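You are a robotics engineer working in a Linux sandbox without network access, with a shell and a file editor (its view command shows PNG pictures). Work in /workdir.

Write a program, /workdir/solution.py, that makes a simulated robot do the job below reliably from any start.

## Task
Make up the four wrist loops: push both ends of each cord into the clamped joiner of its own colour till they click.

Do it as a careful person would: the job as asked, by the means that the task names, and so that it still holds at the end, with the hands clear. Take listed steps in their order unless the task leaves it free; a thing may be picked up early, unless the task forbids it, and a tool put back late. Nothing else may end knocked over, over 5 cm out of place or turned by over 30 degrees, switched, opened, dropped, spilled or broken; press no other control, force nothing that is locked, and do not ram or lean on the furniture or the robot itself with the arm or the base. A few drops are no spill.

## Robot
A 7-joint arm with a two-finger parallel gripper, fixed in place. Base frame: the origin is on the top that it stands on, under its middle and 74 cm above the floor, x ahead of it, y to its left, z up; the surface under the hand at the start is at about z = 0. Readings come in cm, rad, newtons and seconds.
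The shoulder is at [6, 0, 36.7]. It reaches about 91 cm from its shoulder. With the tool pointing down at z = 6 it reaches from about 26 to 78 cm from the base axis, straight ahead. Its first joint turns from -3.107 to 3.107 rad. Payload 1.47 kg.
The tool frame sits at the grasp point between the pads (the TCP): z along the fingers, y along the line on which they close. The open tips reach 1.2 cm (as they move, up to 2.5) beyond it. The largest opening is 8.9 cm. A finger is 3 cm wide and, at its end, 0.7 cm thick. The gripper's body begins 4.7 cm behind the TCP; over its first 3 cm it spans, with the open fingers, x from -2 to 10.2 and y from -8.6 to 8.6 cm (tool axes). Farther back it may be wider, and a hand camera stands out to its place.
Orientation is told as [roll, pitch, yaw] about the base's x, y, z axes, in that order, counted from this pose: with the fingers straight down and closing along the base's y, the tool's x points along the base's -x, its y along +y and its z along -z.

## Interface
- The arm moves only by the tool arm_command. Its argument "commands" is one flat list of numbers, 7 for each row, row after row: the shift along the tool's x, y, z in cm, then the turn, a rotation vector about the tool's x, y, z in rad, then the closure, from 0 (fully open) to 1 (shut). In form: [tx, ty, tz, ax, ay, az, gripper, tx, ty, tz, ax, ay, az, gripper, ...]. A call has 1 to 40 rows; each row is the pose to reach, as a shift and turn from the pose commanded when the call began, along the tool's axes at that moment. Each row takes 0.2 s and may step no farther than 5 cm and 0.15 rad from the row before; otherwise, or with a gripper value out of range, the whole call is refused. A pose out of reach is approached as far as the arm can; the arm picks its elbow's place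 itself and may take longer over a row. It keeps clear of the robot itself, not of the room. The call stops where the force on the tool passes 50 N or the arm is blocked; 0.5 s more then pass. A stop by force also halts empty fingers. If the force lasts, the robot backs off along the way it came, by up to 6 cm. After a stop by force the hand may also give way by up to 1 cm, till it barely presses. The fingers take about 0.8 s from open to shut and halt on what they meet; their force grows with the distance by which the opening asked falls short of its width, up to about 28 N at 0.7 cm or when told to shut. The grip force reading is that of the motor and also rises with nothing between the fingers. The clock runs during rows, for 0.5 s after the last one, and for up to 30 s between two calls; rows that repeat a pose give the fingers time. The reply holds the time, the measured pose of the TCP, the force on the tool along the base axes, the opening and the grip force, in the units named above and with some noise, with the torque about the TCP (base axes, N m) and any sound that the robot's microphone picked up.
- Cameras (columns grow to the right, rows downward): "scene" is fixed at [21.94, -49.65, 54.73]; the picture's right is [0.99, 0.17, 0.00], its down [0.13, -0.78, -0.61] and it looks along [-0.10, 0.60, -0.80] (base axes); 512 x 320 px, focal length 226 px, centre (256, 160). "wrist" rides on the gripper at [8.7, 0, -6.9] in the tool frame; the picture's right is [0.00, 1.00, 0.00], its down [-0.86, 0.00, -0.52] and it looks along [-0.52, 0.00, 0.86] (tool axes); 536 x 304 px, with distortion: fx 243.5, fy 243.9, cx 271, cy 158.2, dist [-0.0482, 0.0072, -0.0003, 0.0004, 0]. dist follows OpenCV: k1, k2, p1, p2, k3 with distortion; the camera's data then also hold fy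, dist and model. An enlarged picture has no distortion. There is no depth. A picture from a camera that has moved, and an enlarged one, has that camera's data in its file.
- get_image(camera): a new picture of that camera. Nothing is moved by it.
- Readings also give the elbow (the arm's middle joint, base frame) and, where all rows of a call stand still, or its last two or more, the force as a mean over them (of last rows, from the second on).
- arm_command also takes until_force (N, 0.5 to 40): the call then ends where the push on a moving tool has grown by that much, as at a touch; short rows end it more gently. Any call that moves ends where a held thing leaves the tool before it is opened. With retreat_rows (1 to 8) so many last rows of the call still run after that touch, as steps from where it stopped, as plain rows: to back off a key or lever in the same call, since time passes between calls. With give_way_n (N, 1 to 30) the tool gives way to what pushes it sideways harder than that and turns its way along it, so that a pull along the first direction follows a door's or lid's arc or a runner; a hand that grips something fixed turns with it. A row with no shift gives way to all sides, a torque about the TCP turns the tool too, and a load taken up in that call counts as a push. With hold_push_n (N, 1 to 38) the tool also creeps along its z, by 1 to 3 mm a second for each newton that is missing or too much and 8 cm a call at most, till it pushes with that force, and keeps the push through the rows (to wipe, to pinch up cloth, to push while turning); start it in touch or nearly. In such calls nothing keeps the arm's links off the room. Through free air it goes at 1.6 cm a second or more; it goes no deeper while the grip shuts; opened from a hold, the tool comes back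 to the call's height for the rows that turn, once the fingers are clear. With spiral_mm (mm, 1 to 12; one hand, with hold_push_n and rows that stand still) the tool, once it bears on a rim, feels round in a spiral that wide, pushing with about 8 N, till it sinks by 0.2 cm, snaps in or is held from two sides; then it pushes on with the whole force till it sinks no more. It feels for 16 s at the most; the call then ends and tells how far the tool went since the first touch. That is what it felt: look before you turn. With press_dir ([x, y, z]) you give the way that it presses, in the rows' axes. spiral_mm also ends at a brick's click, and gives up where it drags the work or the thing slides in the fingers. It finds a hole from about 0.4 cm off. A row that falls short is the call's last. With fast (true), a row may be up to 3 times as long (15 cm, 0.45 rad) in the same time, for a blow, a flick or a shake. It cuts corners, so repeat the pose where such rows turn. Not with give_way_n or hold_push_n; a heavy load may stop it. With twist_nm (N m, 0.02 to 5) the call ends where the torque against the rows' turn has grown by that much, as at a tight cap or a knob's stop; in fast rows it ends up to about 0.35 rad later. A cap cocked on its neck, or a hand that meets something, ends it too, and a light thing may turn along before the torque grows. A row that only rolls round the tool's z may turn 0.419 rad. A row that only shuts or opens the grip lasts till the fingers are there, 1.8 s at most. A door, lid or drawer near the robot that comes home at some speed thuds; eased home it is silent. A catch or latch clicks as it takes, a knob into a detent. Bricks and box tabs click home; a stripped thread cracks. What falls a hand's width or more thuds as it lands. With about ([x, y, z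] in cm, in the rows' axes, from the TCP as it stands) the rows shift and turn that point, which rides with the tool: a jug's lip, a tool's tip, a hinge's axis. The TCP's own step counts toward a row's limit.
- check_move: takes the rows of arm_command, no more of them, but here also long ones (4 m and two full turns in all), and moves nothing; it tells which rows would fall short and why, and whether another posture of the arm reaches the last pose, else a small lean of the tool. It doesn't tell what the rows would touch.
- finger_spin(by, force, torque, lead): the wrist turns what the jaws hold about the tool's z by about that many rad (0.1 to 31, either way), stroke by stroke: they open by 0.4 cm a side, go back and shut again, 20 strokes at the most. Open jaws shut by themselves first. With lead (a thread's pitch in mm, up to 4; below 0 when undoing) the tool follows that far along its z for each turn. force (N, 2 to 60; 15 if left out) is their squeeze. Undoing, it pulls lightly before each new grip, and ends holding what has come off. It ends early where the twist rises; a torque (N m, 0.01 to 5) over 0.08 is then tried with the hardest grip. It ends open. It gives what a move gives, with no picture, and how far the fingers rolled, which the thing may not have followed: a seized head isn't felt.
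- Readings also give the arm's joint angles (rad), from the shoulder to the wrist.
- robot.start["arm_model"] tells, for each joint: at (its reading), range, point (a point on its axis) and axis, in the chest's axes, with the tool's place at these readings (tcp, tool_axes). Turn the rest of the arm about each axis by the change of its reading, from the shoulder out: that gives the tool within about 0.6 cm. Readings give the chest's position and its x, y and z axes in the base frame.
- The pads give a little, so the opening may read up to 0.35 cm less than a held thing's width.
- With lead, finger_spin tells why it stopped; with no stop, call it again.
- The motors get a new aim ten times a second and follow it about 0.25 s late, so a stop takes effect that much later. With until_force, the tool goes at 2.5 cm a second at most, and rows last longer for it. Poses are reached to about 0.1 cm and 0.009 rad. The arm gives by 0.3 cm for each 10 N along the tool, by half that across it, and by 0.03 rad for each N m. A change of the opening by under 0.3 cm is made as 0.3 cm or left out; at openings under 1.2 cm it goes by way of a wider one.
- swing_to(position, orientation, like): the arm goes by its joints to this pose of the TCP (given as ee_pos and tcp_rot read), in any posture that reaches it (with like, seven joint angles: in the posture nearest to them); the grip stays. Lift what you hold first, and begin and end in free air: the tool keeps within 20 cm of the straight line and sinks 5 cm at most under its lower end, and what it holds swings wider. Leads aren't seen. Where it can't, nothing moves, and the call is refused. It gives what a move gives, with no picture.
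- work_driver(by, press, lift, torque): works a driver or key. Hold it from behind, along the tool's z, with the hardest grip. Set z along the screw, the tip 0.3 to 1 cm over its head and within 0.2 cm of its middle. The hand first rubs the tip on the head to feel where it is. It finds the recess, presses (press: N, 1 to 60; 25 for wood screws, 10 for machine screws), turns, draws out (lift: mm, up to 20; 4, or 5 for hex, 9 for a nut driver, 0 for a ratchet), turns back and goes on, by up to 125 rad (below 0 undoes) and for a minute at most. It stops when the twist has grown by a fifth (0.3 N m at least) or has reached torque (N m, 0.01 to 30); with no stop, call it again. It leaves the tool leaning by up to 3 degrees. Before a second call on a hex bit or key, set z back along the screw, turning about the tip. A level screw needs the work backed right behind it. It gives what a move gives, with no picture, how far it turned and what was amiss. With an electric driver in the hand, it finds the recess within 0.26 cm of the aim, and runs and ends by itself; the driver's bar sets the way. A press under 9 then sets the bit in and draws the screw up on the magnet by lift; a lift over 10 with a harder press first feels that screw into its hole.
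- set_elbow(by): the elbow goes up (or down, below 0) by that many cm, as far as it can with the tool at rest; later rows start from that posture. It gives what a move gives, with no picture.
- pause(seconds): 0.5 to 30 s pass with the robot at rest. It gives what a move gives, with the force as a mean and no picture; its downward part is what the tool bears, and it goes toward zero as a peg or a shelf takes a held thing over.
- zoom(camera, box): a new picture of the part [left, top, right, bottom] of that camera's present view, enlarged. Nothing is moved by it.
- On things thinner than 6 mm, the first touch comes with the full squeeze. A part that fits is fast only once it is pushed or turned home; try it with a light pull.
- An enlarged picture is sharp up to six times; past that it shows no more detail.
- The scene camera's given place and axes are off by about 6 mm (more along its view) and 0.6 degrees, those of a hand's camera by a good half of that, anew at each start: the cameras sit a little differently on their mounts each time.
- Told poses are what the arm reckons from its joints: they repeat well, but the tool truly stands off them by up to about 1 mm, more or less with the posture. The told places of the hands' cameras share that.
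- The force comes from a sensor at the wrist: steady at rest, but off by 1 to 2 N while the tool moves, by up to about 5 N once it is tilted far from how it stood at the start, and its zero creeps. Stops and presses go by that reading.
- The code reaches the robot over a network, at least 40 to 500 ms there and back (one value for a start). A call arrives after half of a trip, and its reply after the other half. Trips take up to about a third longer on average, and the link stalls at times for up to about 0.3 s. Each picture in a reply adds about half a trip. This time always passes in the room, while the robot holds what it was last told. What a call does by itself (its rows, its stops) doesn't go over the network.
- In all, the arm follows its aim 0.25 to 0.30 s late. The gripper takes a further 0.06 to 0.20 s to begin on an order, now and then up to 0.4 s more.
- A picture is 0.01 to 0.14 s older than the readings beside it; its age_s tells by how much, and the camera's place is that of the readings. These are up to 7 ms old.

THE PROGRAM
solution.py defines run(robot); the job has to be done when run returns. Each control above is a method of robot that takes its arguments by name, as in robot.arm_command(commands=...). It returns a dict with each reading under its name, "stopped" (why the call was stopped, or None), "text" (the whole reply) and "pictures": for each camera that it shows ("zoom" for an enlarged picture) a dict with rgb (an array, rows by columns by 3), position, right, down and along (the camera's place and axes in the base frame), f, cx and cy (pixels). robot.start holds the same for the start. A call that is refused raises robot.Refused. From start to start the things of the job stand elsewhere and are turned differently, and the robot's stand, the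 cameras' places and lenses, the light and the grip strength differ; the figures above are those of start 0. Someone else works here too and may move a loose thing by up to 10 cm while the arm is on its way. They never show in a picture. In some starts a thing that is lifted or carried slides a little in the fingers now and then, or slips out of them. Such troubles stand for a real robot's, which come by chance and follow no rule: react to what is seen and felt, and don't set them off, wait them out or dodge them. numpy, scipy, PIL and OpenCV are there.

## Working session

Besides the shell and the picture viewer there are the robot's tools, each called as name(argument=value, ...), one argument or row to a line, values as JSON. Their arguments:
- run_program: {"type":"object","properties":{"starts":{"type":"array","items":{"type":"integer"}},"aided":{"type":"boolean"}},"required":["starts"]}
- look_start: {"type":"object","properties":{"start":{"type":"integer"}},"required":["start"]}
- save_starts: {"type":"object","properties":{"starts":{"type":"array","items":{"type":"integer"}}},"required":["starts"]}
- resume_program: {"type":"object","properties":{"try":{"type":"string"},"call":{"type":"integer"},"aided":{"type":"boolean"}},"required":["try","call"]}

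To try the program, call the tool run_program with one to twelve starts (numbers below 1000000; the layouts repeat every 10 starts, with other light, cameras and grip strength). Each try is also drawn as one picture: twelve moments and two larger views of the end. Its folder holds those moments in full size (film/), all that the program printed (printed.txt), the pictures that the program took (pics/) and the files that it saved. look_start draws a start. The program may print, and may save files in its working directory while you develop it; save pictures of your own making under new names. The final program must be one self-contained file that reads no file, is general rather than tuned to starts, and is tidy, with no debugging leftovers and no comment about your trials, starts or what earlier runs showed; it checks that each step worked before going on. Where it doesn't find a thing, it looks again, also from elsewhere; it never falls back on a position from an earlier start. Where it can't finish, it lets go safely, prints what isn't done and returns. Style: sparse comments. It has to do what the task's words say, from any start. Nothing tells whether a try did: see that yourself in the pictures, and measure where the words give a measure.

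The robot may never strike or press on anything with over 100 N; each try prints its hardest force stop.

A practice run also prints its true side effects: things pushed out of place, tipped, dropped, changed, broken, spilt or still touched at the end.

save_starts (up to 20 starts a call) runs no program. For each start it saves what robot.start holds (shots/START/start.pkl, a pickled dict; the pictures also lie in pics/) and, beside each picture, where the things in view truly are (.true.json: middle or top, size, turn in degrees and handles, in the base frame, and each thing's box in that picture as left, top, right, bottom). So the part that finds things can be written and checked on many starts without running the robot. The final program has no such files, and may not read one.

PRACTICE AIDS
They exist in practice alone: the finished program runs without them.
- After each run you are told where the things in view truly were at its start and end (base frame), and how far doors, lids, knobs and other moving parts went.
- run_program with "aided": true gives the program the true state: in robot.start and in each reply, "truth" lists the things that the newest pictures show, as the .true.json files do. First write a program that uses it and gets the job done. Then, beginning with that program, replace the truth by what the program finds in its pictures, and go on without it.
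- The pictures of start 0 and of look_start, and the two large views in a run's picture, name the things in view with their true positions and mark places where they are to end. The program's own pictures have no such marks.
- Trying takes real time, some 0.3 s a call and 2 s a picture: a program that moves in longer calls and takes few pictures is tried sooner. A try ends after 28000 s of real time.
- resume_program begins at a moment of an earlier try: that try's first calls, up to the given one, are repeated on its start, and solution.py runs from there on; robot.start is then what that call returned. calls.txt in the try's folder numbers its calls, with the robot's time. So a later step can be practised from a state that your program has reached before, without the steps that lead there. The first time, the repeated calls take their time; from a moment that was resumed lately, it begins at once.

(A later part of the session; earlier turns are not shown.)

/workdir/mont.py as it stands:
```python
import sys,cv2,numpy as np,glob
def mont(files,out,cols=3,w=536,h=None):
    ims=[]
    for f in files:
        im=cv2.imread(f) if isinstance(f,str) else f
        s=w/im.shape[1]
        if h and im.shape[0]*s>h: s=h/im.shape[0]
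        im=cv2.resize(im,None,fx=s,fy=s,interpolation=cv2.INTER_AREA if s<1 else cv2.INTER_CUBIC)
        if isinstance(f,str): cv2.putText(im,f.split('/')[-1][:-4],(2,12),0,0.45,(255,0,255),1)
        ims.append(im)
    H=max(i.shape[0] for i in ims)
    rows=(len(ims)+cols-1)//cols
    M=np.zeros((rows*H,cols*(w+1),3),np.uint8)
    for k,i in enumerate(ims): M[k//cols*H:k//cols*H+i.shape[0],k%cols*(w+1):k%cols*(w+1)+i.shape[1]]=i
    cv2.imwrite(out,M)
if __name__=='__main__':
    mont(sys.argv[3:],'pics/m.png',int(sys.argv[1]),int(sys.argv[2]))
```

```bash
cd /workdir && cat parts/e_job.py
```

```text
class Trouble(Exception):
    """The job cannot go on."""


def patch_of(centre, radius):
    return np.array([centre + radius * share * heading(angle)
                     for angle in np.arange(8) * np.pi / 4 for share in (0.4, 0.7, 1.0)]) * [1, 1, 0]


class Job:
    def __init__(self, robot):
        self.robot = robot
        self.arm = Arm(robot)
        self.rail = None
        self.seated = {colour: [] for colour in COLOURS}
        self.plugs = {colour: [] for colour in COLOURS}
        self.points = np.zeros((0, 4))
        self.failures = dict.fromkeys(COLOURS, 0)
        self.chance = np.random.default_rng(0)

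    def has_room(self, position, axes):
        """Whether the hand keeps off the card behind the rail and whatever stands beyond the work."""
        hand = position + np.array([[0, 0, 0], [11, 0, -7], [0, 7, -6], [0, -7, -6], [0, 0, -24.7]]) @ axes.T
        along, out = self.rail.local(hand)
        by_card = (abs(along) < 32) & (hand[:, 2] < 23)
        return np.all(out > np.where(by_card, -7, -13)) and polar(hand[1])[0] < 82

    def suits(self, station):
        """Whether a station seems within the arm's range."""
        position, yaw, lean = station
        axes = tool_axes(yaw, lean)
        span, back = fold(position, axes)
        twist = (yaw - polar(position)[1]) % (2 * np.pi)
        return (0.25 < twist < 2 * np.pi - 0.25 and span < 64.3 and back < ELBOW_BACK + 1
                and polar(position)[0] > 18 and stand_distance(position) > 6 and self.has_room(position, axes))

    def rest_station(self):
        """In free air before the rail, with the upper arm upright."""
        return SHOULDER + heading(polar(self.rail.place(0, 20))[1]) * 42 + UP * 20, self.rail.yaw, 0.0

    def way_to(self, *stations):
        """Stations that lead to these ones with room all the way, or None."""
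        for way in (stations, (self.rest_station(), *stations)):
            if all(self.has_room(*pose) for pose in self.arm.route(way)[2:]) and self.arm.can_travel(*way):
                return way

    def go(self, station, *further):
        """Goes to a station, provided that the further ones can be reached from it."""
        arm = self.arm
        arm.rise()
        if abs(arm.joints[2]) > 1.2 and not arm.travel(self.rest_station()):
            arm.straighten_elbow()
        way = self.way_to(station, *further)
        return way is not None and not arm.travel(*way[:len(way) - len(further)], rest=1)

    def locate_rail(self):
        arm = self.arm
        found = [find_rail(View(picture)) for picture in self.robot.start["pictures"].values()]
        self.rail, fit = max(found, key=lambda result: result[1])
        radius, bearing = polar(arm.position)
        height = UP * max(arm.position[2], 26)
        radius = np.clip(radius, 38, 55)
        for swing in (-0.5, 0.0, -1.0, -1.5, 0.4):
            if fit > 0.35:
                break
            arm.travel((SHOULDER + heading(swing) * radius + height, None, 0.0), rest=1)
            self.rail, fit = max((find_rail(arm.picture(camera)) for camera in ("scene", "wrist")), key=lambda r: r[1])
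        if fit <= 0.35:
            raise Trouble("the joiners were not found")
        front = SHOULDER + heading(polar(self.rail.place(0, 16))[1]) * radius + height
        arm.travel((front, None, 0.0), (front, self.rail.yaw, 0.0))
        arm.straighten_elbow()
        arm.travel(arm.camera_station(self.rail.middle - 2 * self.rail.inward, self.rail.yaw, 0.0, 32), rest=1)
        closer, closer_fit = find_rail(arm.picture())
        if closer_fit > 0.3:
            self.rail = closer

    def measure_rail(self):
        """Sights the holes from several sides, to place them and the hand camera exactly."""
        arm, sightings = self.arm, []
        views = [(0, 0.6, 0.35, 20), (-1, -0.6, 0.35, 19), (-1, 0.0, 0.1, 18), (1, 0.0, 0.6, 16), (1, 0.6, 0.2, 19),
                 (1, -0.6, 0.35, 19), (0, 0.0, 0.4, 17), (0, -0.5, 0.2, 18), (-1, 0.3, 0.5, 18), (1, 0.0, 0.1, 18)]
        for count, (slot, swing, lean, distance) in enumerate(views, 1):
            rail = self.rail
            target = rail.middle + rail.along * slot * JOINER_PITCH
            if not self.go(arm.camera_station(target, rail.yaw + swing, lean, distance)):
                continue
            colours = COLOURS[slot + 1:slot + 3]
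            view = arm.close_up([rail.hole(colour, side) for colour in colours for side in (-1, 1)], 25)
            sightings += [(view, colour, side, pixel) for colour in colours
                          for side, pixel in find_holes(view, rail, colour, 1.2).items()]
            if count >= 6 and len(sightings) >= 16:
                rail, mount, error = adjust(sightings, rail)
                if error < 0.05:
                    self.rail, arm.mount = rail, mount
                    return
        raise Trouble("the joiners' holes could not be measured")

    def lookouts(self, spots):
        """Stations for seeing these spots close and from above, the best first."""
        arm, rated = self.arm, []
        target = spots.mean(0)
        outward = heading(polar(target)[1])
        hidden = arm.hand_mask()
        for swing, lean, distance, shift in itertools.product(
                (0, 0.5, -0.5, 1, -1, 1.6, -1.6, 2.2, -2.2), (-0.45, -0.22, 0), (18, 22, 26, 31), (0, 5, 10, 15, -6, -12)):
            station = arm.camera_station(target + outward * shift, self.rail.yaw + swing, lean, distance)
            if station[0][2] < TRAVEL_HEIGHT or polar(station[0])[0] < 23 or not self.suits(station):
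                continue
            camera = arm.camera_at(station[0], tool_axes(*station[1:]))
            camera.hidden = hidden
            rays = spots - camera.position
            coarseness = np.mean(rays @ camera.axes[:, 2] * np.linalg.norm(rays, axis=1)) / camera.position[2]
            rated.append((10 * (1 - camera.shows(spots).mean()) + coarseness / 10 + 0.3 * abs(swing), station))
        return [station for _, station in sorted(rated, key=lambda pair: pair[0])]

    def look_at(self, spots):
        if any(self.go(station) for station in self.lookouts(spots)[:8]):
            centre = spots.mean(0)
            self.remember(Sight(self.arm.close_up(spots, 25), self.rail, centre, 28))

    def remember(self, sight):
        self.points = np.vstack([self.points[~sight.covers(self.points, 1.0)], sight.cords()])
        for colour in COLOURS:
            loose = 2 - len(self.seated[colour])
            found = sight.plugs(colour) if loose else []
            kept = [plug for plug in self.plugs[colour] if not sight.covers(plug.middle[None], 3.2)[0]
                    and all(np.linalg.norm(plug.middle - other.middle) > 1.5 for other in found)]
            self.plugs[colour] = (found + kept)[:loose]

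    def cord(self, colour):
        return self.points[self.points[:, 3] == COLOURS.index(colour)]

    def forget(self, colour):
        self.points = self.points[self.points[:, 3] != COLOURS.index(colour)]
        self.plugs[colour] = []

    def knows(self, colour):
        return len(self.plugs[colour]) + len(self.seated[colour]) == 2

    def survey(self, colours, near):
        """Looks the table over, outward from a point, till the ends of these cords are found."""
        targets = [self.rail.place(along, out) for along, out in
                   ((-33, 18), (-22, 8), (-14, 18), (0, 12), (16, 18), (26, 4), (36, 14))]
        for target in sorted(targets, key=lambda point: np.linalg.norm(point - near)):
            if all(self.knows(colour) for colour in colours):
                break
            self.look_at(patch_of(target + self.chance.uniform(-2, 2, 3), 13))

    def find_again(self, colour, near):
        """Looks for a cord that has moved, first where it should lie."""
        self.forget(colour)
        self.look_at(patch_of(near, 13))
        for _ in range(2):
            cord = self.cord(colour)
            if self.knows(colour) or not len(cord):
                break
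            away = np.linalg.norm(cord[:, :2] - near[:2], axis=1)
            near = np.append(cord[np.argmax(away), :2], 0)
            self.look_at(patch_of(near, 10))
        self.survey([colour], near)

    def crowding(self, colour):
        """Low for a cord that lies near the rail's middle and whose loop would cover no other."""
        own = self.cord(colour)
        if not len(own):
            return 1e3
        loose = [index for index, other in enumerate(COLOURS) if other != colour and len(self.seated[other]) < 2]
        along, out = self.rail.local(self.points[np.isin(self.points[:, 3], loose)])
        covered = (abs(along - self.rail.local(self.rail.joiner(colour))[0]) < 4) & (out < 17)
        return abs(np.median(self.rail.local(own)[0])) + min(0.3 * covered.sum(), 15)

    def free_width(self, points, middle, yaw, behind=1.6):
        """How far either side of a grip at middle stays clear of these cord points."""
        ahead, aside = Plug(*middle[:2], yaw).local(points)
        near = (abs(ahead) < behind + 0.3) & (abs(aside) > 0.62)
        return np.min(abs(aside[near]), initial=9.0)

    def grip_station(self, plug, height):
        return plug.place(-GRIP_BACK, 0.0) * [1, 1, 0] + UP * height, plug.yaw, 0.0

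    def can_grip(self, plug):
        station = self.grip_station(plug, FINGER_TIP)
        corners = plug.place(np.array([-2.7, -2.7, 0.5, 0.5]), np.array([-1.8, 1.8, -1.8, 1.8]))
        return (self.suits(station) and self.rail.distance(corners).min() > 0.3
                and self.free_width(self.points, station[0], plug.yaw) > 1.5)

    def natural_side(self, colour, plug):
        """The hole that leaves the loop untwisted: the end with the cord on its right goes in on the left."""
        if self.seated[colour]:
            return -self.seated[colour][0]
        return 1 if np.sum(np.clip(plug.local(self.cord(colour))[1], -3, 3)) > 0 else -1

    def grip_plug(self, colour, plug):
        """Takes a plug by its barrel; returns where its middle sits in the tool's axes, or None."""
        arm = self.arm
        sight = Sight(arm.close_up(patch_of(plug.middle, 3.5), 10), self.rail, plug.middle, 7, 0.05)
        found = [other for other in sight.plugs(colour) if np.linalg.norm(other.middle - plug.middle) < 2]
        if not found:
            return None
        plug = min(found, key=lambda other: np.linalg.norm(other.middle - plug.middle))
        position, yaw, _ = self.grip_station(plug, FINGER_TIP + 1.2)
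        free = self.free_width(sight.cords(), position, yaw)
        if free < 1.4 or not self.suits((position, yaw, 0.0)):
            return None
        arm.open_to(np.clip(2 * (free - 1.15), 1.6, 2.4))
        axes = tool_axes(yaw)
        if arm.straight(position + UP * 2, axes) or arm.straight(position, axes, step=1.0, until_force=5):
            return None
        arm.settle(position, axes)
        table = min(arm.touch_down(FINGER_TIP) - FINGER_TIP, 0.15)
        position[2] = table + FINGER_TIP + 0.18
        arm.straight(position, axes, rest=1)
        arm.open_to(0)
        if not 0.85 < arm.width < 1.15:
            arm.open_to(2.2)
            return None
        return arm.true_axes.T @ (plug.middle + UP * table - arm.true_position) * [1, 0, 1]

    def set_down(self, opening=2.2):
        """Lays what the fingers hold on the table under them and lifts the hand away."""
        arm = self.arm
        arm.straight(arm.position * [1, 1, 0] + UP * (FINGER_TIP + 0.35), step=1.0, until_force=4)
        arm.open_to(opening)
        arm.rise()

    def carry(self, colour, side, middle):
        """Brings the held plug round the front of the other loops, to stand before its hole."""
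        arm, rail = self.arm, self.rail
        slot = rail.local(rail.hole(colour, side))[0]
        along, out = rail.local(arm.position)
        way = [(rail.place(slot, 9, TRAVEL_HEIGHT), rail.yaw, 0.0)]
        made = [rail.local(rail.joiner(other))[0] for other in COLOURS if self.seated[other]]
        if not self.seated[colour] and any((loop - slot) * (loop - along) < 0 for loop in made):
            way.insert(0, (rail.place(slot, 20, TRAVEL_HEIGHT), rail.yaw, 0.0))
        if out < 8 and abs(along) > 15:
            way.insert(0, (rail.place(along, 14, TRAVEL_HEIGHT), None, 0.0))
        way.append((rail.place(slot, 8, rail.middle[2] + middle[2]), rail.yaw, 0.0))
        way = [station for station in way[:-1] if polar(station[0])[0] > 23] + way[-1:]
        return not (arm.rise(until_force=8) or arm.travel(*way, rest=1, until_force=8)) and arm.width > 0.85

    def check_grip(self, middle):
        """Where the held plug's tip is in the tool's axes; None if the plug has shifted."""
        arm = self.arm
        expected, ahead = arm.true_position + arm.true_axes @ middle, -arm.true_axes[:, 0]
        view = arm.close_up([expected - 2.6 * ahead, expected + 3 * ahead], 4)
        seen, axis, misfit = held_plug(view, expected, ahead)
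        tip = seen + PLUG_TIP * axis
        self.info = (arm.true_axes.T @ (seen - expected), axis[2] - ahead[2], misfit)
        if misfit > 0.1 or abs(axis[2] - ahead[2]) > 0.12 or abs((seen - expected) @ ahead) > 0.25:
            return None
        return np.array([middle[0] - PLUG_TIP, (tip - arm.true_position) @ arm.true_axes[:, 1], middle[2]])

    def line_up(self, hole, tip):
        """Sets the tip just before the hole as the camera sees it; returns the hole's place."""
        arm, rail = self.arm, self.rail
        axes = tool_axes(rail.yaw)
        if arm.straight(hole - 1.5 * rail.inward - axes @ tip, axes, step=1.0, rest=1, until_force=5):
            return None
        score, points = rim_scores(arm.close_up(hole, 10), rail, hole, 0.3, 0.3)
        self.info = (score.max(), rail.along @ (point_at(points, peak(score)) - hole), point_at(points, peak(score))[2] - hole[2])
        if score.max() > 0.4:
            hole = hole + rail.along * (rail.along @ (point_at(points, peak(score)) - hole))
        position = hole - 0.25 * rail.inward - axes @ tip
        arm.straight(position, axes, step=0.5, rest=1)
        arm.settle(position, axes)
        return hole

    def push_home(self, hole, tip):
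        """Pushes in small steps, giving way sideways and keeping the plug level, till it clicks."""
        arm, inward = self.arm, self.rail.inward
        axes = tool_axes(self.rail.yaw)
        arm.straight(arm.position, rest=2, loaded=True)
        idle, load = arm.force, np.zeros(3)
        arm.sounds.clear()
        for _ in range(30):
            level = turn(0.7 * Rotation.from_matrix(axes @ arm.true_axes.T).as_rotvec())
            give = 0.013 * (load - inward * (load @ inward))
            stopped = arm.straight(arm.position + 0.18 * inward + give, level @ arm.axes, rest=2, loaded=True)
            load = arm.force - idle
            depth = (arm.true_position + arm.true_axes @ tip - hole) @ inward
            if arm.sounds or stopped or depth > PIN_LENGTH + 0.3 or -load @ inward > 36:
                break
        clicked = any(word in sound for sound in arm.sounds for word in ("snap", "click"))
        arm.straight(arm.true_position, arm.true_axes, rest=1, loaded=True)
        return clicked

    def fit_end(self, colour, plug):
        """One try at taking a plug from under the hand into its hole."""
        arm = self.arm
        side = self.natural_side(colour, plug)
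        middle = self.grip_plug(colour, plug)
        if middle is None:
            return False
        tip = self.check_grip(middle) if self.carry(colour, side, middle) else None
        hole = None if tip is None else self.line_up(self.rail.hole(colour, side), tip)
        if hole is not None and self.push_home(hole, tip):
            self.seated[colour].append(side)
            arm.open_to(1.6)
            arm.rise()
            return True
        if self.rail.local(arm.position)[1] < 8:
            arm.straight(arm.position - self.rail.inward * (9 - self.rail.local(arm.position)[1]), step=0.7)
        self.set_down()
        return False

    def pinch_spots(self, colour):
        """Places where the cord lies clear enough to be pinched, the best for dragging first."""
        cord = self.cord(colour)
        if len(cord) < 5:
            return []
        if self.seated[colour]:
            merit = cord_lengths(cord, self.rail.hole(colour, self.seated[colour][0]))
            merit = np.where(np.isfinite(merit), merit, 15.0)
        elif self.plugs[colour]:
            merit = np.min([np.linalg.norm(cord[:, :2] - plug.middle[:2], axis=1) for plug in self.plugs[colour]], 0)
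        else:
            merit = np.minimum(stand_distance(cord), 20)
        spots = []
        for point, worth in zip(cord, merit):
            if (in_line(cord, point, 1.7, 0.6).sum() < 9 or self.rail.distance(point) < 3
                    or any(np.linalg.norm(point[:2] - plug.middle[:2]) < 3.8 for plug in self.plugs[colour])):
                continue
            free = self.free_width(self.points, point, point[2])
            spots.append((worth + 4 * min(free, 2.2) + self.chance.uniform(0, 1 + self.failures[colour]), point, worth))
        return [spot[1:] for spot in sorted(spots, key=lambda spot: -spot[0])]

    def drag_goal(self, colour, point, length):
        """Where to take a pinched point so that the loose ends trail on to free table before the rail."""
        rail = self.rail
        slot = rail.local(rail.joiner(colour))[0]
        along, out = rail.local(point)
        if not self.seated[colour]:
            return rail.place(np.clip(slot + 13 * np.sign(slot - along), -12, 12), 21)
        goals = [rail.place(slot + radius * np.sin(angle), radius * np.cos(angle))
                 for radius in np.arange(10, min(length - 1, 23), 2) for angle in np.arange(-1.2, 1.21, 0.2)]
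        goals = [goal for goal in goals if 30 < polar(goal)[0] < 62] or [rail.place(slot, 10)]
        others = cKDTree(np.vstack([self.points[self.points[:, 3] != COLOURS.index(colour), :2], rail.holes()[:, :2]]))
        return max(goals, key=lambda goal: min(others.query(goal[:2])[0], 8) + 0.3 * min(np.linalg.norm(goal[:2] - point[:2]), 12)
                   + self.chance.uniform(0, 2))

    def drag(self, colour):
        """Pinches the cord and draws it to where its ends can be gripped; returns where it was left."""
        arm = self.arm
        options = [(point, length, (np.append(point[:2], HOVER_HEIGHT), point[2] + flip, lean))
                   for lean in (0.0, 0.3, -0.3) for point, length in self.pinch_spots(colour)[::2] for flip in (0, np.pi)]
        options = [option for option in options if self.suits(option[2])]
        for point, length, (hover, yaw, lean) in options[:30]:
            if self.go((hover, yaw, lean), (np.append(point[:2], FINGER_TIP), yaw, lean)):
                break
        else:
            return None
        if not self.pinch(colour, hover * [1, 1, 0], yaw, lean):
            return hover * [1, 1, 0]
        goal = self.drag_goal(colour, point, length)
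        arm.rise(7, until_force=8) or arm.travel((goal + UP * 7, None, 0.0), until_force=8)
        self.set_down(1.6)
        return (arm.position + hover) / 2 * [1, 1, 0] * 0.5 + goal * 0.5

    def pinch(self, colour, spot, yaw, lean):
        arm = self.arm
        cord = Sight(arm.close_up(patch_of(spot, 3.5), 10), self.rail, spot, 7, 0.05, 0.17).cords()
        cord = cord[cord[:, 3] == COLOURS.index(colour)]
        away = np.linalg.norm(cord[:, :2] - spot[:2], axis=1)
        if np.min(away, initial=9) > 1.5:
            return False
        near = cord[np.linalg.norm(cord[:, :2] - cord[np.argmin(away), :2], axis=1) < 1.3]
        yaw += np.angle(np.mean(np.exp(2j * (near[:, 2] - yaw)))) / 2
        axes = tool_axes(yaw, lean)
        lowest = axes @ [-1.1 * np.sign(axes[2, 0]) * bool(lean), 0, FINGER_TIP]
        position = np.append(near[:, :2].mean(0), 0) - lowest
        arm.open_to(1.8)
        if arm.straight(position + UP * 3, axes) or arm.straight(position + UP, axes, step=1.0, until_force=5):
            return False
        touch = arm.touch_down(position[2])
        arm.straight(position * [1, 1, 0] + UP * (touch + 0.04), axes, rest=1)
        arm.open_to(0)
        if not 0.2 < arm.width < 0.8:
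            arm.open_to(1.8)
            return False
        return True

    def work_on(self, colour):
        """One step towards a loop: fits an end if one can be gripped, or else drags the cord clear."""
        joiner = self.rail.joiner(colour) * [1, 1, 0]
        plugs = [plug for plug in self.plugs[colour] if self.can_grip(plug)]
        plugs.sort(key=lambda plug: self.natural_side(colour, plug) * plug.local(joiner)[1])
        for plug in plugs:
            if self.go(self.grip_station(plug, HOVER_HEIGHT), self.grip_station(plug, FINGER_TIP)):
                others = [other.middle for other in self.plugs[colour] if other is not plug]
                if not self.fit_end(colour, plug):
                    self.failures[colour] += 1
                    others = [self.arm.position]
                if len(self.seated[colour]) < 2:
                    front = joiner - self.rail.inward * 14
                    away = (others or [plug.middle])[0] * [1, 1, 0] - front
                    self.find_again(colour, front + away * min(1, 17 / np.linalg.norm(away)))
                else:
                    self.forget(colour)
                    self.look_at(patch_of(joiner - self.rail.inward * 10, 11))
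                return
        self.failures[colour] += 1
        left = self.drag(colour)
        self.find_again(colour, joiner if left is None else left)

    def make_loops(self):
        self.arm.open_to(1.6)
        self.survey(COLOURS, self.rail.place(-40, 10))
        while True:
            open_loops = [c for c in COLOURS if len(self.seated[c]) < 2 and self.failures[c] < 5]
            if not open_loops:
                return
            self.work_on(min(open_loops, key=lambda c: (not self.seated[c], self.crowding(c))))

    def withdraw(self):
        self.arm.rise()
        if self.rail is not None:
            self.go(self.rest_station())


def run(robot):
    job = Job(robot)
    try:
        job.locate_rail()
        job.measure_rail()
        job.make_loops()
    except (Trouble, robot.Refused) as trouble:
        print("Stopped:", trouble)
    job.withdraw()
    for colour in COLOURS:
        if len(job.seated[colour]) < 2:
            print(f"Not done: the {colour} loop has {len(job.seated[colour])} of its 2 ends in.")
```

```bash
cd /workdir && cat parts/z_debug.py build.sh mkres.py; ls; ls runs; ls /tmp/*.py
```

```text
import pickle as _pk, time as _tm, sys as _sys
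_run = run
DBG = []
class _Proxy:
    def __init__(s, r):
        s._r = r; s.start = r.start; s.Refused = r.Refused; s.f = open('trace.txt', 'w'); s.n = 0
    def __getattr__(s, name):
        def call(**kw):
            who = []
            fr = _sys._getframe(1)
            while fr and len(who) < 6:
                if fr.f_code.co_name not in ('send', 'note', '<genexpr>'): who.append(fr.f_code.co_name)
                fr = fr.f_back
            try:
                o = getattr(s._r, name)(**kw)
            except s._r.Refused as e:
                print('REFUSED', name, who[:3], e, file=s.f, flush=True); raise
            s.n += 1
            w = '<'.join(who[:3])
            if 'ee_pos' in o:
                s.t = o['t']
                print(s.n, o['t'], w, o['ee_pos'], o['tcp_rot'], 'F', o.get('mean force', o['contact_force']), 'w', o['gripper_width'], o['grasp_force'], 'q', np.round(o['joint angles'], 2).tolist(), 'e', np.round(o['elbow']).tolist(), o.get('heard', ''), (o['stopped'] or '')[:90], file=s.f, flush=True)
                if o['stopped'] and 'as was asked' not in o['stopped']: print('STOP', s.n, w, o['stopped'][:90])
            else:
                print(s.n, name, w, o['text'][:200].replace('\n', ' '), o.get('heard', ''), file=s.f, flush=True)
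            if o.get('pictures'):
                DBG.append((s.n, who[:3], dict(list(o['pictures'].values())[0]), o.get('truth')))
            return o
        return call
_P = [None]; MAXFAIL = 3
def _fmt(x):
    if isinstance(x, Plug): return 'Plug(%.2f %.2f %.0f)' % (*x.middle[:2], np.degrees(x.yaw) % 360)
    if isinstance(x, (list, tuple)): return '(' + ' '.join(_fmt(y) for y in x) + ')'
    if isinstance(x, float): return '%.3f' % x
    return str(x)
def _spy(cls, name):
    f = getattr(cls, name)
    def g(self, *a, **k):
        self.info = ''; n = _P[0].n
        r = f(self, *a, **k)
        print(f'[{n}-{_P[0].n}]', name, _fmt(a), '->', _fmt(r), _fmt(self.info), flush=True); self.info = ''
        return r
    setattr(cls, name, g)
for _n in 'grip_plug carry check_grip line_up push_home pinch drag drag_goal find_again survey rear_push is_filled'.split():
    if hasattr(Job, _n): _spy(Job, _n)
SIGHTS = []
_sinit = Sight.__init__
def _sight(self, view, rail, *a):
    _sinit(self, view, rail, *a); SIGHTS.append((_P[0].n, a, view.hidden.astype(bool)))
Sight.__init__ = _sight
_jinit = Job.__init__
def _job(self, robot):
    _jinit(self, robot); _P.append(self)
Job.__init__ = _job
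_work = Job.work_on
def _work_on(self, colour):
    print('==', colour, 'seated', self.seated[colour], 'plugs', _fmt(self.plugs[colour]), 'pts', len(self.cord(colour)), 't', _P[0].t)
    if sum(self.failures.values()) >= MAXFAIL: raise Trouble('dev limit')
    _work(self, colour)
Job.work_on = _work_on
def run(robot):
    np.set_printoptions(precision=2, suppress=True, linewidth=170)
    _P[0] = _Proxy(robot); t0 = _tm.time()
    try:
        _run(_P[0])
        print('END t', _P[0].t, 'calls', _P[0].n, 'pics', len(DBG), 'real', round(_tm.time() - t0), 'failures', _P[1].failures)
    finally:
        j = _P[1]
        for d in DBG: d[2]['rgb'] = cv2.imencode('.png', np.asarray(d[2]['rgb']))[1]
        _pk.dump({'pics': DBG, 'sights': [(n, a, np.packbits(h), h.shape) for n, a, h in SIGHTS], 'mount': j.arm.mount, 'rail': j.rail and [*j.rail.middle[:2], j.rail.yaw, j.rail.middle[2]]}, open('dbg.pkl', 'wb'))
cd /workdir; cat parts/[a-e]_*.py $1 parts/z_debug.py > solution.py; python3 -c "import ast;ast.parse(open('solution.py').read())"
import sys,pickle,numpy as np
D=pickle.load(open(f'runs/{sys.argv[1]}/dbg.pkl','rb'))
open('/tmp/res.py','w').write(f'''

def resumed(robot, closure):
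    robot.start = dict(robot.start); robot.start['pictures'] = robot.get_image(camera='wrist')['pictures']
    job = Job(robot); job.rail = Rail(*{[float(x) for x in D['rail']]}); job.arm.mount = np.array({D['mount'].tolist()}); job.arm.closure = closure
    return job
'''+open(sys.argv[2]).read())
build.sh
dev.py
elb.py
exp_head.py
lib.py
mkres.py
mont.py
ortho_dev.py
parts
pics
push.py
replay.py
runs
shots
sights.py
solution.py
start0
t_cal.py
t_col.py
t_map.py
t_prof.py
t_rail.py
t_show.py
t_sight.py
tm.py
002_start7
003_start0
004_start0
005_start0
006_start0
007_start0
008_start0
009_start0
010_start0
012_start28
012_start4
013_start14
013_start27
013_start28
014_start14
014_start16
014_start21
014_start27
014_start28
014_start5
015_start3
016_start10
016_start13
017_start13
/tmp/all.py
/tmp/res.py
/tmp/x.py
```

```bash
cd /workdir && cat /tmp/x.py; cat runs/017_start13/printed.txt; ls runs/016_start13 runs/016_start13/film | head -40; cat runs/016_start13/printed.txt
```

```text
def run(robot):
    job = resumed(robot, 1.0); arm = job.arm; rail = job.rail; n = rail.inward
    hole = np.array([52.69,-14.1,2.98]); tip = np.array([-2.89,0.02,2.19]); axes = tool_axes(rail.yaw)
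    arm.axes = axes; arm.settle(hole - 0.25*n - axes@tip, axes)
    def show(t):
        e = arm.true_position + arm.true_axes@tip - hole
        print(t, 'depth %.2f lat %.2f z %.2f' % (e@n, e@rail.along, e[2]), 'F', np.array([arm.force@n, arm.force@rail.along, arm.force[2]]), 'tilt', Rotation.from_matrix(axes.T@arm.true_axes).as_rotvec()*100, 'w', arm.width, arm.sounds)
    for k in range(12):
        load = arm.force
        level = turn(0.7 * Rotation.from_matrix(axes @ arm.true_axes.T).as_rotvec())
        arm.straight(arm.position + 0.2*n + 0.013*(load - n*(load@n)), level@arm.axes, rest=2, loaded=True); show('push')
        if -arm.force@n > 13: break
    arm.close_up(hole - n*1.5, 25)
    arm.straight(arm.true_position, arm.true_axes, rest=2, loaded=True); show('relax')
    p0 = arm.true_position.copy()
    arm.open_to(1.6); arm.close_up(hole - n*1.5, 25)
    for back in (1.2, 1.5, 1.8, 2.1, 2.4):
        arm.settle(p0 - n*back, axes); arm.open_to(0); arm.straight(arm.position, rest=2, loaded=True); show('back %.1f' % back); arm.close_up(hole - n*1.5, 25)
        arm.open_to(1.6)
    arm.settle(p0 - n*1.8, axes); arm.open_to(0)
    for k in range(20):
        e = arm.true_position + arm.true_axes@tip - hole; e -= n*(e@n)
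        level = turn(0.7 * Rotation.from_matrix(axes @ arm.true_axes.T).as_rotvec())
        arm.straight(arm.position + 0.2*n - 0.7*e, level@arm.axes, rest=2, loaded=True); show('rear')
        if -arm.force@n > 38 or arm.sounds: break
    arm.close_up(hole - n*1.5, 25)
push depth -0.02 lat 0.02 z -0.08 F [-0.6   0.21  0.  ] tilt [ 0.3  -0.5   0.12] w 1.0 []
push depth 0.11 lat -0.02 z -0.11 F [-0.64  0.1  -0.09] tilt [-0.    0.4   0.12] w 1.0 []
push depth 0.22 lat 0.01 z -0.08 F [-3.13 -0.58  0.29] tilt [0.2  0.   0.32] w 1.0 []
push depth 0.24 lat 0.01 z -0.06 F [-5.28 -0.23  0.19] tilt [ 0.4   0.6  -0.18] w 1.0 []
push depth 0.32 lat -0.02 z 0.01 F [-6.52 -0.65  0.85] tilt [ 0.2  -0.2   0.12] w 1.0 []
push depth 0.36 lat -0.02 z 0.01 F [-8.84 -0.98  2.09] tilt [-0.5   0.3  -0.08] w 1.0 []
push depth 0.59 lat -0.01 z 0.06 F [-8.57 -0.38  0.44] tilt [-0.2   0.3   0.62] w 1.0 []
push depth 0.59 lat -0.00 z 0.06 F [-10.77   0.35   0.94] tilt [-0.2   0.3   0.02] w 1.0 []
push depth 0.63 lat -0.00 z 0.06 F [-12.4    0.15   0.34] tilt [0.9  0.   0.12] w 1.0 []
push depth 0.64 lat -0.02 z 0.07 F [-14.55  -0.87   0.81] tilt [-0.2  -0.    0.52] w 1.0 []
relax depth 0.64 lat -0.02 z 0.07 F [-2.38 -0.64  0.29] tilt [-0.2  -0.    0.32] w 1.0 []
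back 1.2 depth -0.54 lat 0.01 z 0.08 F [-0.42  0.38  0.04] tilt [-0.2  -0.    0.52] w 1.0 []
back 1.5 depth -0.87 lat -0.06 z 0.04 F [-0.78 -0.03  0.11] tilt [-0.2   0.   -0.38] w 1.0 []
back 1.8 depth -1.10 lat -0.08 z -0.02 F [-0.36 -0.19  0.04] tilt [-0.2   0.   -0.58] w 0.84 []
back 2.1 depth -1.48 lat -0.03 z 0.07 F [-0.71 -0.15 -0.31] tilt [-0.2  -0.    0.72] w 0.32 []
back 2.4 depth -1.74 lat -0.06 z 0.07 F [0.37 0.22 0.05] tilt [-0.   -0.4  -0.18] w 0.32 []
rear depth -1.23 lat -0.06 z 0.04 F [-3.55 -0.1   0.44] tilt [-0.2   0.3   0.32] w 0.76 []
rear depth -1.22 lat -0.04 z 0.04 F [-5.71 -1.06  0.75] tilt [-0.2   0.7   0.62] w 0.76 []
rear depth -1.20 lat 0.01 z 0.02 F [-8.32 -0.85  1.04] tilt [ 0.3   0.5  -0.18] w 0.76 []
rear depth -1.20 lat 0.01 z 0.02 F [-10.34   0.87   0.17] tilt [0.7  0.9  0.32] w 0.76 []
rear depth -1.19 lat 0.01 z 0.01 F [-12.15  -0.4    0.02] tilt [ 0.   -0.2   0.52] w 0.76 []
rear depth -1.17 lat -0.00 z 0.02 F [-15.34   0.94   0.  ] tilt [-0.    0.7   0.52] w 0.76 []
rear depth -1.16 lat 0.00 z 0.02 F [-16.63   0.03   0.03] tilt [-0.2   0.6   0.52] w 0.76 []
rear depth -1.14 lat 0.02 z 0.02 F [-19.17   0.06  -0.1 ] tilt [0.5  0.1  0.52] w 0.76 []
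rear depth -1.12 lat 0.02 z 0.02 F [-21.1    0.92  -0.18] tilt [ 0.4   0.2  -0.18] w 0.76 []
rear depth -0.67 lat -0.02 z 0.00 F [-19.01   0.7   -0.03] tilt [-0.2  -0.    0.02] w 0.76 ['snap']
END t 283.6 calls 63 pics 9 real 112 failures {'red': 0, 'black': 0, 'green': 0, 'blue': 0}
runs/016_start13:
calls.txt
dbg.pkl
film
film.png
pics
printed.txt
solution.py
trace.txt

runs/016_start13/film:
00_0s.png
01_25s.png
02_51s.png
03_85s.png
04_106s.png
05_141s.png
06_176s.png
07_232s.png
08_286s.png
09_394s.png
10_511s.png
11_618s.png
[24-42] survey ((red black green blue) [  1.6  -14.07   0.  ]) -> None 
== red seated [] plugs (Plug(52.07 -27.20 79) Plug(47.72 -26.56 79)) pts 136 t 48.0
[44-54] grip_plug (red Plug(47.72 -26.56 79)) -> [-1.15 -0.    2.21] 
[54-56] carry (red -1 [-1.15 -0.    2.21]) -> True 
[56-57] check_grip ([-1.15 -0.    2.21]) -> [-2.9   0.01  2.21] ([0.   0.01 0.  ] 0.012 0.009)
[57-62] line_up ([30.33 -9.62  2.98] [-2.9   0.01  2.21]) -> [30.34 -9.62  2.98] (0.8137392 0.003 0.016)
[62-78] push_home ([30.34 -9.62  2.98] [-2.9   0.01  2.21]) -> True 
[83-83] survey ((red) [ 45.66 -26.21   0.  ]) -> None 
[80-83] find_again (red [ 45.66 -26.21   0.  ]) -> None 
== red seated [-1] plugs (Plug(43.70 -24.65 7)) pts 129 t 112.6
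[85-95] grip_plug (red Plug(43.70 -24.65 7)) -> [-1.08 -0.    2.19] 
[95-97] carry (red 1 [-1.08 -0.    2.19]) -> True 
[97-98] check_grip ([-1.08 -0.    2.19]) -> [-2.83  0.02  2.19] ([0.01 0.02 0.  ] 0.005 0.011)
[98-101] line_up ([ 32.88 -10.13   2.98] [-2.83  0.02  2.19]) -> [ 32.88 -10.13   2.98] (0.8070737 -0.003 0.004)
[101-116] push_home ([ 32.88 -10.13   2.98] [-2.83  0.02  2.19]) -> True 
== blue seated [] plugs (Plug(23.39 -25.62 115) Plug(27.37 -23.64 116)) pts 142 t 171.7
[123-131] grip_plug (blue Plug(23.39 -25.62 115)) -> [-1.14  0.    2.19] 
[131-133] carry (blue -1 [-1.14  0.    2.19]) -> True 
[133-134] check_grip ([-1.14  0.    2.19]) -> [-2.89  0.02  2.19] ([0.03 0.02 0.  ] 0.021 0.010)
[134-138] line_up ([ 52.69 -14.1    2.98] [-2.89  0.02  2.19]) -> [ 52.69 -14.1    2.98] (0.32102963 0.006 0.011)
[138-162] push_home ([ 52.69 -14.1    2.98] [-2.89  0.02  2.19]) -> True 
[167-167] survey ((blue) [ 34.5  -24.97   0.  ]) -> None 
[164-167] find_again (blue [ 34.5  -24.97   0.  ]) -> None 
== blue seated [-1] plugs (Plug(42.27 -19.36 154)) pts 12 t 252.4
[169-176] grip_plug (blue Plug(42.27 -19.36 154)) -> [-1.04  0.    2.2 ] 
[176-178] carry (blue 1 [-1.04  0.    2.2 ]) -> True 
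[178-179] check_grip ([-1.04  0.    2.2 ]) -> [-2.79 -0.01  2.2 ] ([ 0.05 -0.01 -0.  ] 0.041 0.024)
[179-185] line_up ([ 55.24 -14.61   2.98] [-2.79 -0.01  2.2 ]) -> [ 55.24 -14.61   2.98] (0.28191832 0.017 0.046)
[185-204] push_home ([ 55.24 -14.61   2.98] [-2.79 -0.01  2.2 ]) -> True 
== black seated [] plugs (Plug(11.09 -23.22 90) Plug(6.65 -23.17 90)) pts 194 t 317.3
[212-219] grip_plug (black Plug(11.09 -23.22 90)) -> [-1.08  0.    2.2 ] 
[219-221] carry (black -1 [-1.08  0.    2.2 ]) -> True 
[221-222] check_grip ([-1.08  0.    2.2 ]) -> [-2.83  0.01  2.2 ] ([-0.06  0.01 -0.  ] -0.028 0.027)
[222-228] line_up ([ 37.79 -11.12   2.98] [-2.83  0.01  2.2 ]) -> [ 37.78 -11.11   2.98] (0.80522233 -0.009 0.043)
[228-246] push_home ([ 37.78 -11.11   2.98] [-2.83  0.01  2.2 ]) -> True 
[252-252] survey ((black) [ 19.35 -24.     0.  ]) -> None 
[248-252] find_again (black [ 19.35 -24.     0.  ]) -> None 
== black seated [-1] plugs (Plug(19.52 -29.00 184)) pts 41 t 394.1
[255-265] grip_plug (black Plug(19.52 -29.00 184)) -> [-1.02  0.    2.2 ] 
[265-267] carry (black 1 [-1.02  0.    2.2 ]) -> True 
[267-268] check_grip ([-1.02  0.    2.2 ]) -> [-2.77 -0.01  2.2 ] ([ 0.01 -0.01 -0.  ] -0.009 0.043)
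[268-274] line_up ([ 40.34 -11.63   2.98] [-2.77 -0.01  2.2 ]) -> [ 40.34 -11.63   2.98] (0.8142216 0.000 0.022)
[274-291] push_home ([ 40.34 -11.63   2.98] [-2.77 -0.01  2.2 ]) -> True 
== green seated [] plugs (Plug(71.67 -16.71 95) Plug(76.03 -16.47 95)) pts 145 t 466.2
[299-309] grip_plug (green Plug(71.67 -16.71 95)) -> [-1.11 -0.    2.2 ] 
[309-311] carry (green -1 [-1.11 -0.    2.2 ]) -> True 
[311-312] check_grip ([-1.11 -0.    2.2 ]) -> [-2.86 -0.03  2.2 ] ([ 0.11 -0.03  0.  ] -0.028 0.016)
[312-315] line_up ([ 45.24 -12.61   2.98] [-2.86 -0.03  2.2 ]) -> [ 45.24 -12.61   2.98] (0.6736473 0.004 0.020)
[315-331] push_home ([ 45.24 -12.61   2.98] [-2.86 -0.03  2.2 ]) -> True 
[342-342] survey ((green) [ 44.59 -13.6    0.  ]) -> None 
[333-342] find_again (green [ 59.99 -21.5    0.  ]) -> None 
== green seated [-1] plugs (Plug(55.42 -34.96 340)) pts 133 t 549.0
[344-351] grip_plug (green Plug(55.42 -34.96 340)) -> [-1.14 -0.    2.2 ] 
[351-353] carry (green 1 [-1.14 -0.    2.2 ]) -> True 
[353-354] check_grip ([-1.14 -0.    2.2 ]) -> [-2.89 -0.02  2.2 ] ([ 0.02 -0.02  0.  ] -0.009 0.018)
[354-358] line_up ([ 47.79 -13.12   2.98] [-2.89 -0.02  2.2 ]) -> [ 47.79 -13.12   2.98] (0.6388659 0.007 0.034)
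[358-379] push_home ([ 47.79 -13.12   2.98] [-2.89 -0.02  2.2 ]) -> True 
END t 617.9 calls 386 pics 47 real 1198 failures {'red': 0, 'black': 0, 'green': 0, 'blue': 0}
```

```bash
cd /workdir && cat push.py sights.py replay.py dev.py; nproc; free -g
```

```text
import sys,re,numpy as np,pickle
for d in sys.argv[1:]:
    rail=pickle.load(open(d+'/dbg.pkl','rb'))['rail']; n=np.array([np.cos(rail[2]),np.sin(rail[2]),0]); a=np.array([n[1],-n[0],0])
    T={int(l.split()[0]):l for l in open(d+'/trace.txt') if l[0].isdigit()}
    print(d)
    for l in open(d+'/printed.txt'):
        m=re.match(r'\[(\d+)-(\d+)\] (push_home|rear_push) \(\[(.*?)\] \[(.*?)\].*-> (\w+)',l)
        if not m: continue
        hole=np.array(m[4].split(),float); tip=np.array(m[5].split(),float); o=[]; side=0
        for k in range(int(m[1])+1,int(m[2])+1):
            v=[np.array(eval(x)) for x in re.findall(r'\[.*?\]',T[k])[:3]]
            if len(v)<3: continue
            dep=(v[0]-hole)@n-tip[0]; f=-v[2]@n; side=max(side,np.linalg.norm(v[2]+f*n))
            if f>1.5: o.append('%.2f:%.0f%s'%(dep,f,'*' if 'snap' in T[k] else ''))
        print(' ',m[6][0],'sq',re.search(r' w \S+ (\S+)',T[k])[1],'side %.0f'%side,' '.join(o))
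from dev import *
G=code(); globals().update(G)
D=load(sys.argv[1],G); ims=[]
ns=[n for n,*_ in D['sights']]
sel=[int(a) for a in sys.argv[3:]]
if len(sel)==2 and sel[1]<0: sel=[n for n in ns if sel[0]<=n<=-sel[1]]
for n in sel:
    v=D['views'][n]; S=Sight(v,D['rail'],*v.args); C=S.cords(); PL=[(k,p) for k,c in enumerate(COLOURS) for p in S.plugs(c)]
    print(n,v.who[1],[(COLOURS[k],*np.round(p.middle[:2],2).tolist(),round(np.degrees(p.yaw)),round(p.info[0]),round(float(p.info[1])*100,1)) for k,p in PL])
    im=draw(S,C,PL); cv2.putText(im,str(n),(2,14),0,.5,(255,255,255),1); ims.append(im)
c=int(sys.argv[2]); mont(ims,'pics/m.png',c,1800//c,1800//c)
from dev import *
G=code(); globals().update(G)
D=load(sys.argv[1],G); upto=int(sys.argv[2])
class R: start=pickle.load(open('shots/0/start.pkl','rb'))
job=Job(R); job.rail=D['rail']
for n,a,*_ in D['sights']:
    v=D['views'][n]
    if n<=upto and v.who[1]=='look_at': job.remember(Sight(v,job.rail,*a))
im=np.full((700,1100,3),255,np.uint8); P=lambda p:(int((p[0]+10)*10),int((20-p[1])*10)) if job.rail.middle[0]>20 else (int((p[0]+10)*7),int((20-p[1])*7))
for p in job.points: cv2.circle(im,P(p),1,BGR[int(p[3])],-1)
for h in job.rail.holes(): cv2.circle(im,P(h),4,(0,0,0),1)
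for k,c in enumerate(COLOURS):
    print(c,'crowd',job.crowding(c),[(p.middle[:2],job.can_grip(p),round(job.free_width(job.points,job.grip_station(p,0)[0],p.yaw),1),job.natural_side(c,p)) for p in job.plugs[c]])
    for p in job.plugs[c]: cv2.arrowedLine(im,P(p.place(-1.75,0.)),P(p.place(1.75,0.)),BGR[k],2)
    for s in job.pinch_spots(c)[:3]: cv2.circle(im,P(s[0]),6,BGR[k],1)
cv2.imwrite('pics/r.png',im)
import pickle,sys,glob,time,cv2,numpy as np
from mont import mont
np.set_printoptions(precision=2,suppress=True,linewidth=170)
def code(*parts):
    G={}
    src=''.join(open(f).read() for f in sorted(glob.glob('parts/[a-e]_*.py')))
    open('/tmp/all.py','w').write(src)
    exec(compile(src,'/tmp/all.py','exec'),G); return G
BGR=[(0,0,255),(0,0,0),(0,200,0),(255,80,0)]
def draw(S,cords,plugs,truth=None):
    im=np.ascontiguousarray(np.uint8(np.clip(S.patch*np.where(S.table,1,np.where(S.seen,.55,.2))[...,None],0,255))[...,::-1])
    P=lambda p:tuple(int(round(x)) for x in S.grid.pixels(p))
    for c in cords: cv2.circle(im,P(c[:2]),1,[(160,160,255),(255,255,255),(120,255,120),(255,255,0)][int(c[3])],-1)
    for k,p in plugs:
        cv2.arrowedLine(im,P(p.place(-1.75,0.)),P(p.place(1.75,0.)),(255,0,255),1,tipLength=.25); cv2.circle(im,P(p.middle),22,BGR[k],1)
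    r,c=np.nonzero(S.seen)
    if len(r): im=im[r.min():r.max()+1,c.min():c.max()+1]
    return np.ascontiguousarray(im[::-1])
def load(run,G):
    D=pickle.load(open(f'runs/{run}/dbg.pkl','rb'))
    D['rail']=G['Rail'](*D['rail']); V={}
    for n,who,p,T in D['pics']:
        p['rgb']=cv2.imdecode(p['rgb'],1); V[n]=G['View'](p,D['mount']); V[n].who=who; V[n].truth=T
    D['views']=V
    for n,a,h,shape in D['sights']:
        V[n].hidden=np.unpackbits(h)[:shape[0]*shape[1]].reshape(shape); V[n].args=a
    return D
2
               total        used        free      shared  buff/cache   available
Mem:               3           0           3           0           0           3
Swap:              0           0           0
```

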